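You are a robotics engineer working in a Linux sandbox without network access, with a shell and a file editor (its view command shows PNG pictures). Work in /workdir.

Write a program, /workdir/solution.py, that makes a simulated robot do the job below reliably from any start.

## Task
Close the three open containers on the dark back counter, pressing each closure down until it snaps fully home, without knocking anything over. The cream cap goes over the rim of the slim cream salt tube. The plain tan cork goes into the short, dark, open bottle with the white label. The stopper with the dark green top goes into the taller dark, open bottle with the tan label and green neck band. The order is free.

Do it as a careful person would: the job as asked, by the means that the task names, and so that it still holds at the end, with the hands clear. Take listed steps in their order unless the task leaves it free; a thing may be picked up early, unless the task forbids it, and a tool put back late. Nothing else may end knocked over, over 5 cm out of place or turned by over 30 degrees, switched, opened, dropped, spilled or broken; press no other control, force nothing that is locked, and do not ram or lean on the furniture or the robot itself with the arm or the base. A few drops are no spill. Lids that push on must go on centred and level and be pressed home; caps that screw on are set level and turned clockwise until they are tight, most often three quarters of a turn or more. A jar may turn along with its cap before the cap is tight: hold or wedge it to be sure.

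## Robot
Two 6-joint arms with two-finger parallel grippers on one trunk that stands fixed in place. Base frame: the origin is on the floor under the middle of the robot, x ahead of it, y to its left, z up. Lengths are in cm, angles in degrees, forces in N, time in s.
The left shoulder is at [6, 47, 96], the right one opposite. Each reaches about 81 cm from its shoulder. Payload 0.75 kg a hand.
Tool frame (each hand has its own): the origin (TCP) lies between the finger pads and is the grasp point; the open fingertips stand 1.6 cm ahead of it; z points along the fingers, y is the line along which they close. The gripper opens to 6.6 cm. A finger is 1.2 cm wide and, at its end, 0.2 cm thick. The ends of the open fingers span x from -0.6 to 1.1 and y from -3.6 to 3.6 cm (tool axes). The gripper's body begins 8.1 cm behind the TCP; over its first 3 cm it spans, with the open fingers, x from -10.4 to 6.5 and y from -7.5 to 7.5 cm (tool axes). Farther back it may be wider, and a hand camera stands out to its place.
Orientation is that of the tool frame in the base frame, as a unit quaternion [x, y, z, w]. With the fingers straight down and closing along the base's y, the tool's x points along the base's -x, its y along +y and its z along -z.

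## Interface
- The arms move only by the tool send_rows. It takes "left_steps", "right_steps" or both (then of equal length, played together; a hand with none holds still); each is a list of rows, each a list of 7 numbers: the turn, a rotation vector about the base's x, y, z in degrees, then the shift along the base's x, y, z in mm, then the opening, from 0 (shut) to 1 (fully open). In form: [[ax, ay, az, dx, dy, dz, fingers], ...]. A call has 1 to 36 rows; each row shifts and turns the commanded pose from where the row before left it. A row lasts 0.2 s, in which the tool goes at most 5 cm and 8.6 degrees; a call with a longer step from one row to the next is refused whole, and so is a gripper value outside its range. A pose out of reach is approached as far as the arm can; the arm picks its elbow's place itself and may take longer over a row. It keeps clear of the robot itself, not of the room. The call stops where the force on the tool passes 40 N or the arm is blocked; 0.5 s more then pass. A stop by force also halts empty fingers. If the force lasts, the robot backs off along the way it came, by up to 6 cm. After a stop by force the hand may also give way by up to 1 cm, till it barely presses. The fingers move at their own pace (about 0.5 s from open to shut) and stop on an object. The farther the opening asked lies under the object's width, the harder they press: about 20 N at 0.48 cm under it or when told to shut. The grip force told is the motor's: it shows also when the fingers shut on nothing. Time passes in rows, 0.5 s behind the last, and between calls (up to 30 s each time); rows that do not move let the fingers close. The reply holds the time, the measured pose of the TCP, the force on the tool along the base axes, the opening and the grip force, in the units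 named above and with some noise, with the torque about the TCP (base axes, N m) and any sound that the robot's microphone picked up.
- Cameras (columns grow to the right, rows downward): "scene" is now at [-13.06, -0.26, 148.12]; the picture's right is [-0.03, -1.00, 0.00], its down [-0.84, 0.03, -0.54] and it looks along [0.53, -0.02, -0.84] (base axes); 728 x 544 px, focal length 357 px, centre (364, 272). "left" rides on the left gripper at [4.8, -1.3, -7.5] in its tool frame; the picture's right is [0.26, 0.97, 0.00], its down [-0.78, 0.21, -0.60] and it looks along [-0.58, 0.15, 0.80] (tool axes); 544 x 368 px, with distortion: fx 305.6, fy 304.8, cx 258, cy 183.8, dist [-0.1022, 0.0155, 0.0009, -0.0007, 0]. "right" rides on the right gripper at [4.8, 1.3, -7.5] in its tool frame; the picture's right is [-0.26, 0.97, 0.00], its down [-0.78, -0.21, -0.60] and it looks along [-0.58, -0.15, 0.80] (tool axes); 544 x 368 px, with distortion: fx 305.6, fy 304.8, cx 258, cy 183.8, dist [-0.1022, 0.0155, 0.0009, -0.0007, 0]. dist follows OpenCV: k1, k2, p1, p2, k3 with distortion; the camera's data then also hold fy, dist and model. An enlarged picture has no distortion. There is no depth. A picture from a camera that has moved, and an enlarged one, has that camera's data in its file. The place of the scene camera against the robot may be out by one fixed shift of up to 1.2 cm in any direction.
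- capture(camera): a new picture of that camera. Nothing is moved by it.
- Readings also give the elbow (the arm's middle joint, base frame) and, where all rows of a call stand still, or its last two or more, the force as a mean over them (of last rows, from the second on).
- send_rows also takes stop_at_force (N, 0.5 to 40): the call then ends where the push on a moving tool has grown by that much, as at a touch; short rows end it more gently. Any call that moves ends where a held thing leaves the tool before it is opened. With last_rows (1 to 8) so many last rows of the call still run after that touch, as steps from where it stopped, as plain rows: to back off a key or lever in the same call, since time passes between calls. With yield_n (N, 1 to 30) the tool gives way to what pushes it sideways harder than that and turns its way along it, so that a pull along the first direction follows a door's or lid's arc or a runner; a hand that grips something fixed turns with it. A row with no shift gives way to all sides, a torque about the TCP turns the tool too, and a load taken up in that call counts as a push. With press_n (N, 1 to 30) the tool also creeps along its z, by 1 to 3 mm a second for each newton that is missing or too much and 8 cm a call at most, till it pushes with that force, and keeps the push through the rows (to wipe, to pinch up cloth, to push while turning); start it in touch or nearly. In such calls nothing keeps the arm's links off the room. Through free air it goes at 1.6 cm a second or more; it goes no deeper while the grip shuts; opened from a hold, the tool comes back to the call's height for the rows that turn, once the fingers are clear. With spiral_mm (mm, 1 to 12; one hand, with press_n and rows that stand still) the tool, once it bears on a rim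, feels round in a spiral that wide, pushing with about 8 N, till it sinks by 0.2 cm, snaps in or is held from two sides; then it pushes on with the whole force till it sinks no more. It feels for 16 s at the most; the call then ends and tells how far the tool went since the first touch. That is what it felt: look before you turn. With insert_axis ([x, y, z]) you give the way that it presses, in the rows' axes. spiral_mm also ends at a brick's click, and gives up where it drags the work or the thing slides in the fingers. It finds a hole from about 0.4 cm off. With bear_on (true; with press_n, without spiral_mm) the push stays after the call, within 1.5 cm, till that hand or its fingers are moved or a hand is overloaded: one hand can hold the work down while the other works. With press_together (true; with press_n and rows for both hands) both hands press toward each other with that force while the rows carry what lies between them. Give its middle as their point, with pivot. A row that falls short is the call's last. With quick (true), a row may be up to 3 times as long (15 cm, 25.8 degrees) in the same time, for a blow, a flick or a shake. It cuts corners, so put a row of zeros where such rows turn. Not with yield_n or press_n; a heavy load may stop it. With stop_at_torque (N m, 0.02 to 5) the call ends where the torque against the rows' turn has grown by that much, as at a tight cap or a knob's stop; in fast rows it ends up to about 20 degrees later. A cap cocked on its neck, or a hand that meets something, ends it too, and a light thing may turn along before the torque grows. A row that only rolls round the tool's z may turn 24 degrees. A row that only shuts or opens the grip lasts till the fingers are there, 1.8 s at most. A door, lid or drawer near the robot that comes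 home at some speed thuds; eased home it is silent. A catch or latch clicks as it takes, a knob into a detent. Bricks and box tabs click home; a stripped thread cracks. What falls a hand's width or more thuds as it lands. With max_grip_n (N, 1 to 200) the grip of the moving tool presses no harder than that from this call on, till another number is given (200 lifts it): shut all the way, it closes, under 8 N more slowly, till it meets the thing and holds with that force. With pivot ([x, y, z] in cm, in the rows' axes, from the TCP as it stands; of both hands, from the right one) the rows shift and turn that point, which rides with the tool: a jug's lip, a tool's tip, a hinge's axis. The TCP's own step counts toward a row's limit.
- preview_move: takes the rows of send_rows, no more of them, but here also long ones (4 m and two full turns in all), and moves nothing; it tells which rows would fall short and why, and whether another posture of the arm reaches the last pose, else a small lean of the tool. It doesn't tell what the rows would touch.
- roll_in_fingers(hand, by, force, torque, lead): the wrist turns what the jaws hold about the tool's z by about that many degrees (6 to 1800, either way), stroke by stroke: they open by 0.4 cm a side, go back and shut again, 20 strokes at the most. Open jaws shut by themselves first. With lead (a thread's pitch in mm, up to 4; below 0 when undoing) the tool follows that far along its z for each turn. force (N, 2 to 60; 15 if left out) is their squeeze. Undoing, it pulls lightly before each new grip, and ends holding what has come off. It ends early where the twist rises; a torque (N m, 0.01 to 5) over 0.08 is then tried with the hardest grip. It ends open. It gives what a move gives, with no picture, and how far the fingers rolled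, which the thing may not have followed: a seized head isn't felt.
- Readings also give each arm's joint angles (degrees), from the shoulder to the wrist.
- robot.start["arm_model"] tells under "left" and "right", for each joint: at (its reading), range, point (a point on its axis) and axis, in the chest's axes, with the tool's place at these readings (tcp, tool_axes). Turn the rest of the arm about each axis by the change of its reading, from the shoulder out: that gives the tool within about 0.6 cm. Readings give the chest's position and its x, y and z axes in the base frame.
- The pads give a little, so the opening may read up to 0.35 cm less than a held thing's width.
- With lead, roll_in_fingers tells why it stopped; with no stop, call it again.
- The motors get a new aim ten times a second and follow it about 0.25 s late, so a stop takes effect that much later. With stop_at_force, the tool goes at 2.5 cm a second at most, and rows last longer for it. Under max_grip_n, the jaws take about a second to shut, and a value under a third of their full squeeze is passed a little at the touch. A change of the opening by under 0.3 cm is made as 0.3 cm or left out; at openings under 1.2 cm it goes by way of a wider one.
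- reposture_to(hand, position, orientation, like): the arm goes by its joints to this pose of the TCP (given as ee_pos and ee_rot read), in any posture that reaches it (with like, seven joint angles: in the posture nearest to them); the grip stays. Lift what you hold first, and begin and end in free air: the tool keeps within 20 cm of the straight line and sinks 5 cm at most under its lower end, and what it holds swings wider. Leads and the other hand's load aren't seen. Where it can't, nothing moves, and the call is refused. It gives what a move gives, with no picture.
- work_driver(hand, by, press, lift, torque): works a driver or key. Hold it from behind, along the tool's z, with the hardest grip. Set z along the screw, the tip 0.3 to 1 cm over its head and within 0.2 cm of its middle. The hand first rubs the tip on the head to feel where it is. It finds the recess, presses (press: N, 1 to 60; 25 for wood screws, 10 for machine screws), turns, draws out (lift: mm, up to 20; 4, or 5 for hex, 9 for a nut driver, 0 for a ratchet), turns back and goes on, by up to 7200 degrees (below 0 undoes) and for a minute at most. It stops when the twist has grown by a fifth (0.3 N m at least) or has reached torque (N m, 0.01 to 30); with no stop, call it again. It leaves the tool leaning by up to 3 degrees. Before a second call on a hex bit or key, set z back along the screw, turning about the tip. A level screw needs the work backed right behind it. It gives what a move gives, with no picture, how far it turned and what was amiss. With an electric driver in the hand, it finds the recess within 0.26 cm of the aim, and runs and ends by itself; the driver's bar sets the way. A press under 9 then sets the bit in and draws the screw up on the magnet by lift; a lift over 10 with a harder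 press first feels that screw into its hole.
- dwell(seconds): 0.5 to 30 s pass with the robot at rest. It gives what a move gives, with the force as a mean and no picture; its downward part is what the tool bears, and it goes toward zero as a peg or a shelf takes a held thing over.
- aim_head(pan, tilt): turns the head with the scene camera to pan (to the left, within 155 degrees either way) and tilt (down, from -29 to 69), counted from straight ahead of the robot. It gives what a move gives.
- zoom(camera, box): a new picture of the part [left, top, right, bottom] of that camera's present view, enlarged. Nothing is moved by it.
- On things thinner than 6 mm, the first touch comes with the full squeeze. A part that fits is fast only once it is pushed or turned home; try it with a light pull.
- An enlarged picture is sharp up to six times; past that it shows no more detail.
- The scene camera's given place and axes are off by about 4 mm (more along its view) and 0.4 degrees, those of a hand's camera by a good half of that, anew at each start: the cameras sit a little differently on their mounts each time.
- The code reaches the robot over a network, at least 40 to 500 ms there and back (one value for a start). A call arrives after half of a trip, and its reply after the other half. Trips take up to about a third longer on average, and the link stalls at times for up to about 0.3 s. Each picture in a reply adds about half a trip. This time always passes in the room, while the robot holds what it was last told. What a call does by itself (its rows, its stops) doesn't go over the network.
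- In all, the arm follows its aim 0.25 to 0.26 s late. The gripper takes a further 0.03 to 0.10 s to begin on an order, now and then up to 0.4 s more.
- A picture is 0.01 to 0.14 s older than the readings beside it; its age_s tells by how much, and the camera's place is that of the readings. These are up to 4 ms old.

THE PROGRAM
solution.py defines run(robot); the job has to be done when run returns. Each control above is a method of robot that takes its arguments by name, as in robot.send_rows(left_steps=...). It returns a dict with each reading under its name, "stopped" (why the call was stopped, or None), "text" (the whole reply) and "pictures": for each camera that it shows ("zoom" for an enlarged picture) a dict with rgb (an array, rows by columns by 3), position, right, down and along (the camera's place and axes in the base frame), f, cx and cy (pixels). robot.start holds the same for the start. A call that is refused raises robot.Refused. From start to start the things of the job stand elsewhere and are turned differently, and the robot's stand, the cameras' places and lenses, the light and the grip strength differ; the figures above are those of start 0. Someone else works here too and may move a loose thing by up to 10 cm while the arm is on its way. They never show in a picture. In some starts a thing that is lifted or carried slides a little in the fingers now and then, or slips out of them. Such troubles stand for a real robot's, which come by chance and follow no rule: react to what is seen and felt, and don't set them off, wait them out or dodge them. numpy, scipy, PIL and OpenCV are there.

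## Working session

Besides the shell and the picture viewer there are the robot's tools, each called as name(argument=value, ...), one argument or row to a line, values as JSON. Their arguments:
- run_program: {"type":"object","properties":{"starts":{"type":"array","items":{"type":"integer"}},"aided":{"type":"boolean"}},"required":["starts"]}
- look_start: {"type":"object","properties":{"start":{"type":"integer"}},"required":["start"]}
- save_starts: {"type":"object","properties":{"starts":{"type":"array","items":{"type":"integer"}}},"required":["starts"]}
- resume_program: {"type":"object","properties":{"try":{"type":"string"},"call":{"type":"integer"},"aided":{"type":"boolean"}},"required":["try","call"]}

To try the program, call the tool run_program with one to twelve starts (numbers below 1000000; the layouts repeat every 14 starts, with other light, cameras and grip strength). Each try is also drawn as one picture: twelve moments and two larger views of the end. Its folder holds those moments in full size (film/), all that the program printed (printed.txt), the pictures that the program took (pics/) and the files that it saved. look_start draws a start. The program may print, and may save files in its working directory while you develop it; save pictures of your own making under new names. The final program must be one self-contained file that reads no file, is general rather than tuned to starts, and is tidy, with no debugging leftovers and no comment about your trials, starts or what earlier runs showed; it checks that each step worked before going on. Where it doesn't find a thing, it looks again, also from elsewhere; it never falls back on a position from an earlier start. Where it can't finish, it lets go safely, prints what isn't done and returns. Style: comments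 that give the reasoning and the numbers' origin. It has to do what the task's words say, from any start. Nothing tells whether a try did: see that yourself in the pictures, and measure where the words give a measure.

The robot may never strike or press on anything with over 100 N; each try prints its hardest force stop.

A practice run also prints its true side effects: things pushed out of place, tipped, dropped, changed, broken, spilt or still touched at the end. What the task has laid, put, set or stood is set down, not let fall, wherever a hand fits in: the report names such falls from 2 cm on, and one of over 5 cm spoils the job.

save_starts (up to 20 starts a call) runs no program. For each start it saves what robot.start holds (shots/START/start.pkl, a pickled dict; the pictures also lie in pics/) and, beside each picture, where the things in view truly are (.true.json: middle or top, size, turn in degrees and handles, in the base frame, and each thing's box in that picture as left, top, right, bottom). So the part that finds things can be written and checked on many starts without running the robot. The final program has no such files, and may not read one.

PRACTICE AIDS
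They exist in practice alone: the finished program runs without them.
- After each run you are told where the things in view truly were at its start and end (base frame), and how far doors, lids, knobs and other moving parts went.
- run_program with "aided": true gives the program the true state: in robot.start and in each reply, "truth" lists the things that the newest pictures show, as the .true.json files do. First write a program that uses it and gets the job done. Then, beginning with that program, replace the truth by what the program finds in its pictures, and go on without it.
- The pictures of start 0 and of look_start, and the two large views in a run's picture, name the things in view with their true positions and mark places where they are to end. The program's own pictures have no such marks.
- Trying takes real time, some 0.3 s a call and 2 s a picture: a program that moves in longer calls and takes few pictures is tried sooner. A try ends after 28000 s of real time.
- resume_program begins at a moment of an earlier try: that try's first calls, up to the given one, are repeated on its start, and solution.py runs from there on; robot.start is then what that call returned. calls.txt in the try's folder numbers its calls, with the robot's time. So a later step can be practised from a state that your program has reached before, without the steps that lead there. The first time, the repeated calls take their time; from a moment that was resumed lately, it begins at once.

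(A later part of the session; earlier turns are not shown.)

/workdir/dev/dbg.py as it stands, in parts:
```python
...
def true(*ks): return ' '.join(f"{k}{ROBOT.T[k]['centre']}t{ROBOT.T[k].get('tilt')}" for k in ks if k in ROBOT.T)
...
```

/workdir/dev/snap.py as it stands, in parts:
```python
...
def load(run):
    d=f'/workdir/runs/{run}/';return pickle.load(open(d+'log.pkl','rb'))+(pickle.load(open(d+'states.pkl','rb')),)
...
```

```bash
cd /workdir && for s in 1 2 4; do python3 - <<E
import json,glob
for f in sorted(glob.glob('shots/$s/**/*.true.json',recursive=True)):
    d=json.load(open(f)); d=d if isinstance(d,list) else next((v for v in d.values() if isinstance(v,list)),[])
    r=[t for t in d if t.get('name')=='salt tube']
    if r: print($s,r);break
E
done
```

```text
1 [{'name': 'salt tube', 'centre': [42.1, -0.4, 78.4], 'size': [2.4, 2.4, 8.8], 'yaw': -6.0, 'tilt': 0, 'foot_top_z': [74.0, 82.8], 'box': [108, 73, 154, 99]}]
2 [{'name': 'salt tube', 'centre': [38.8, 9.7, 78.4], 'size': [2.4, 2.4, 8.8], 'yaw': -39.0, 'tilt': 0, 'foot_top_z': [74.0, 82.8], 'box': [89, 3, 139, 43]}]
4 [{'name': 'salt tube', 'centre': [43.1, 1.5, 78.4], 'size': [2.4, 2.4, 8.8], 'yaw': 103.0, 'tilt': 0, 'foot_top_z': [74.0, 82.8], 'box': [102, 52, 144, 92]}]
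```

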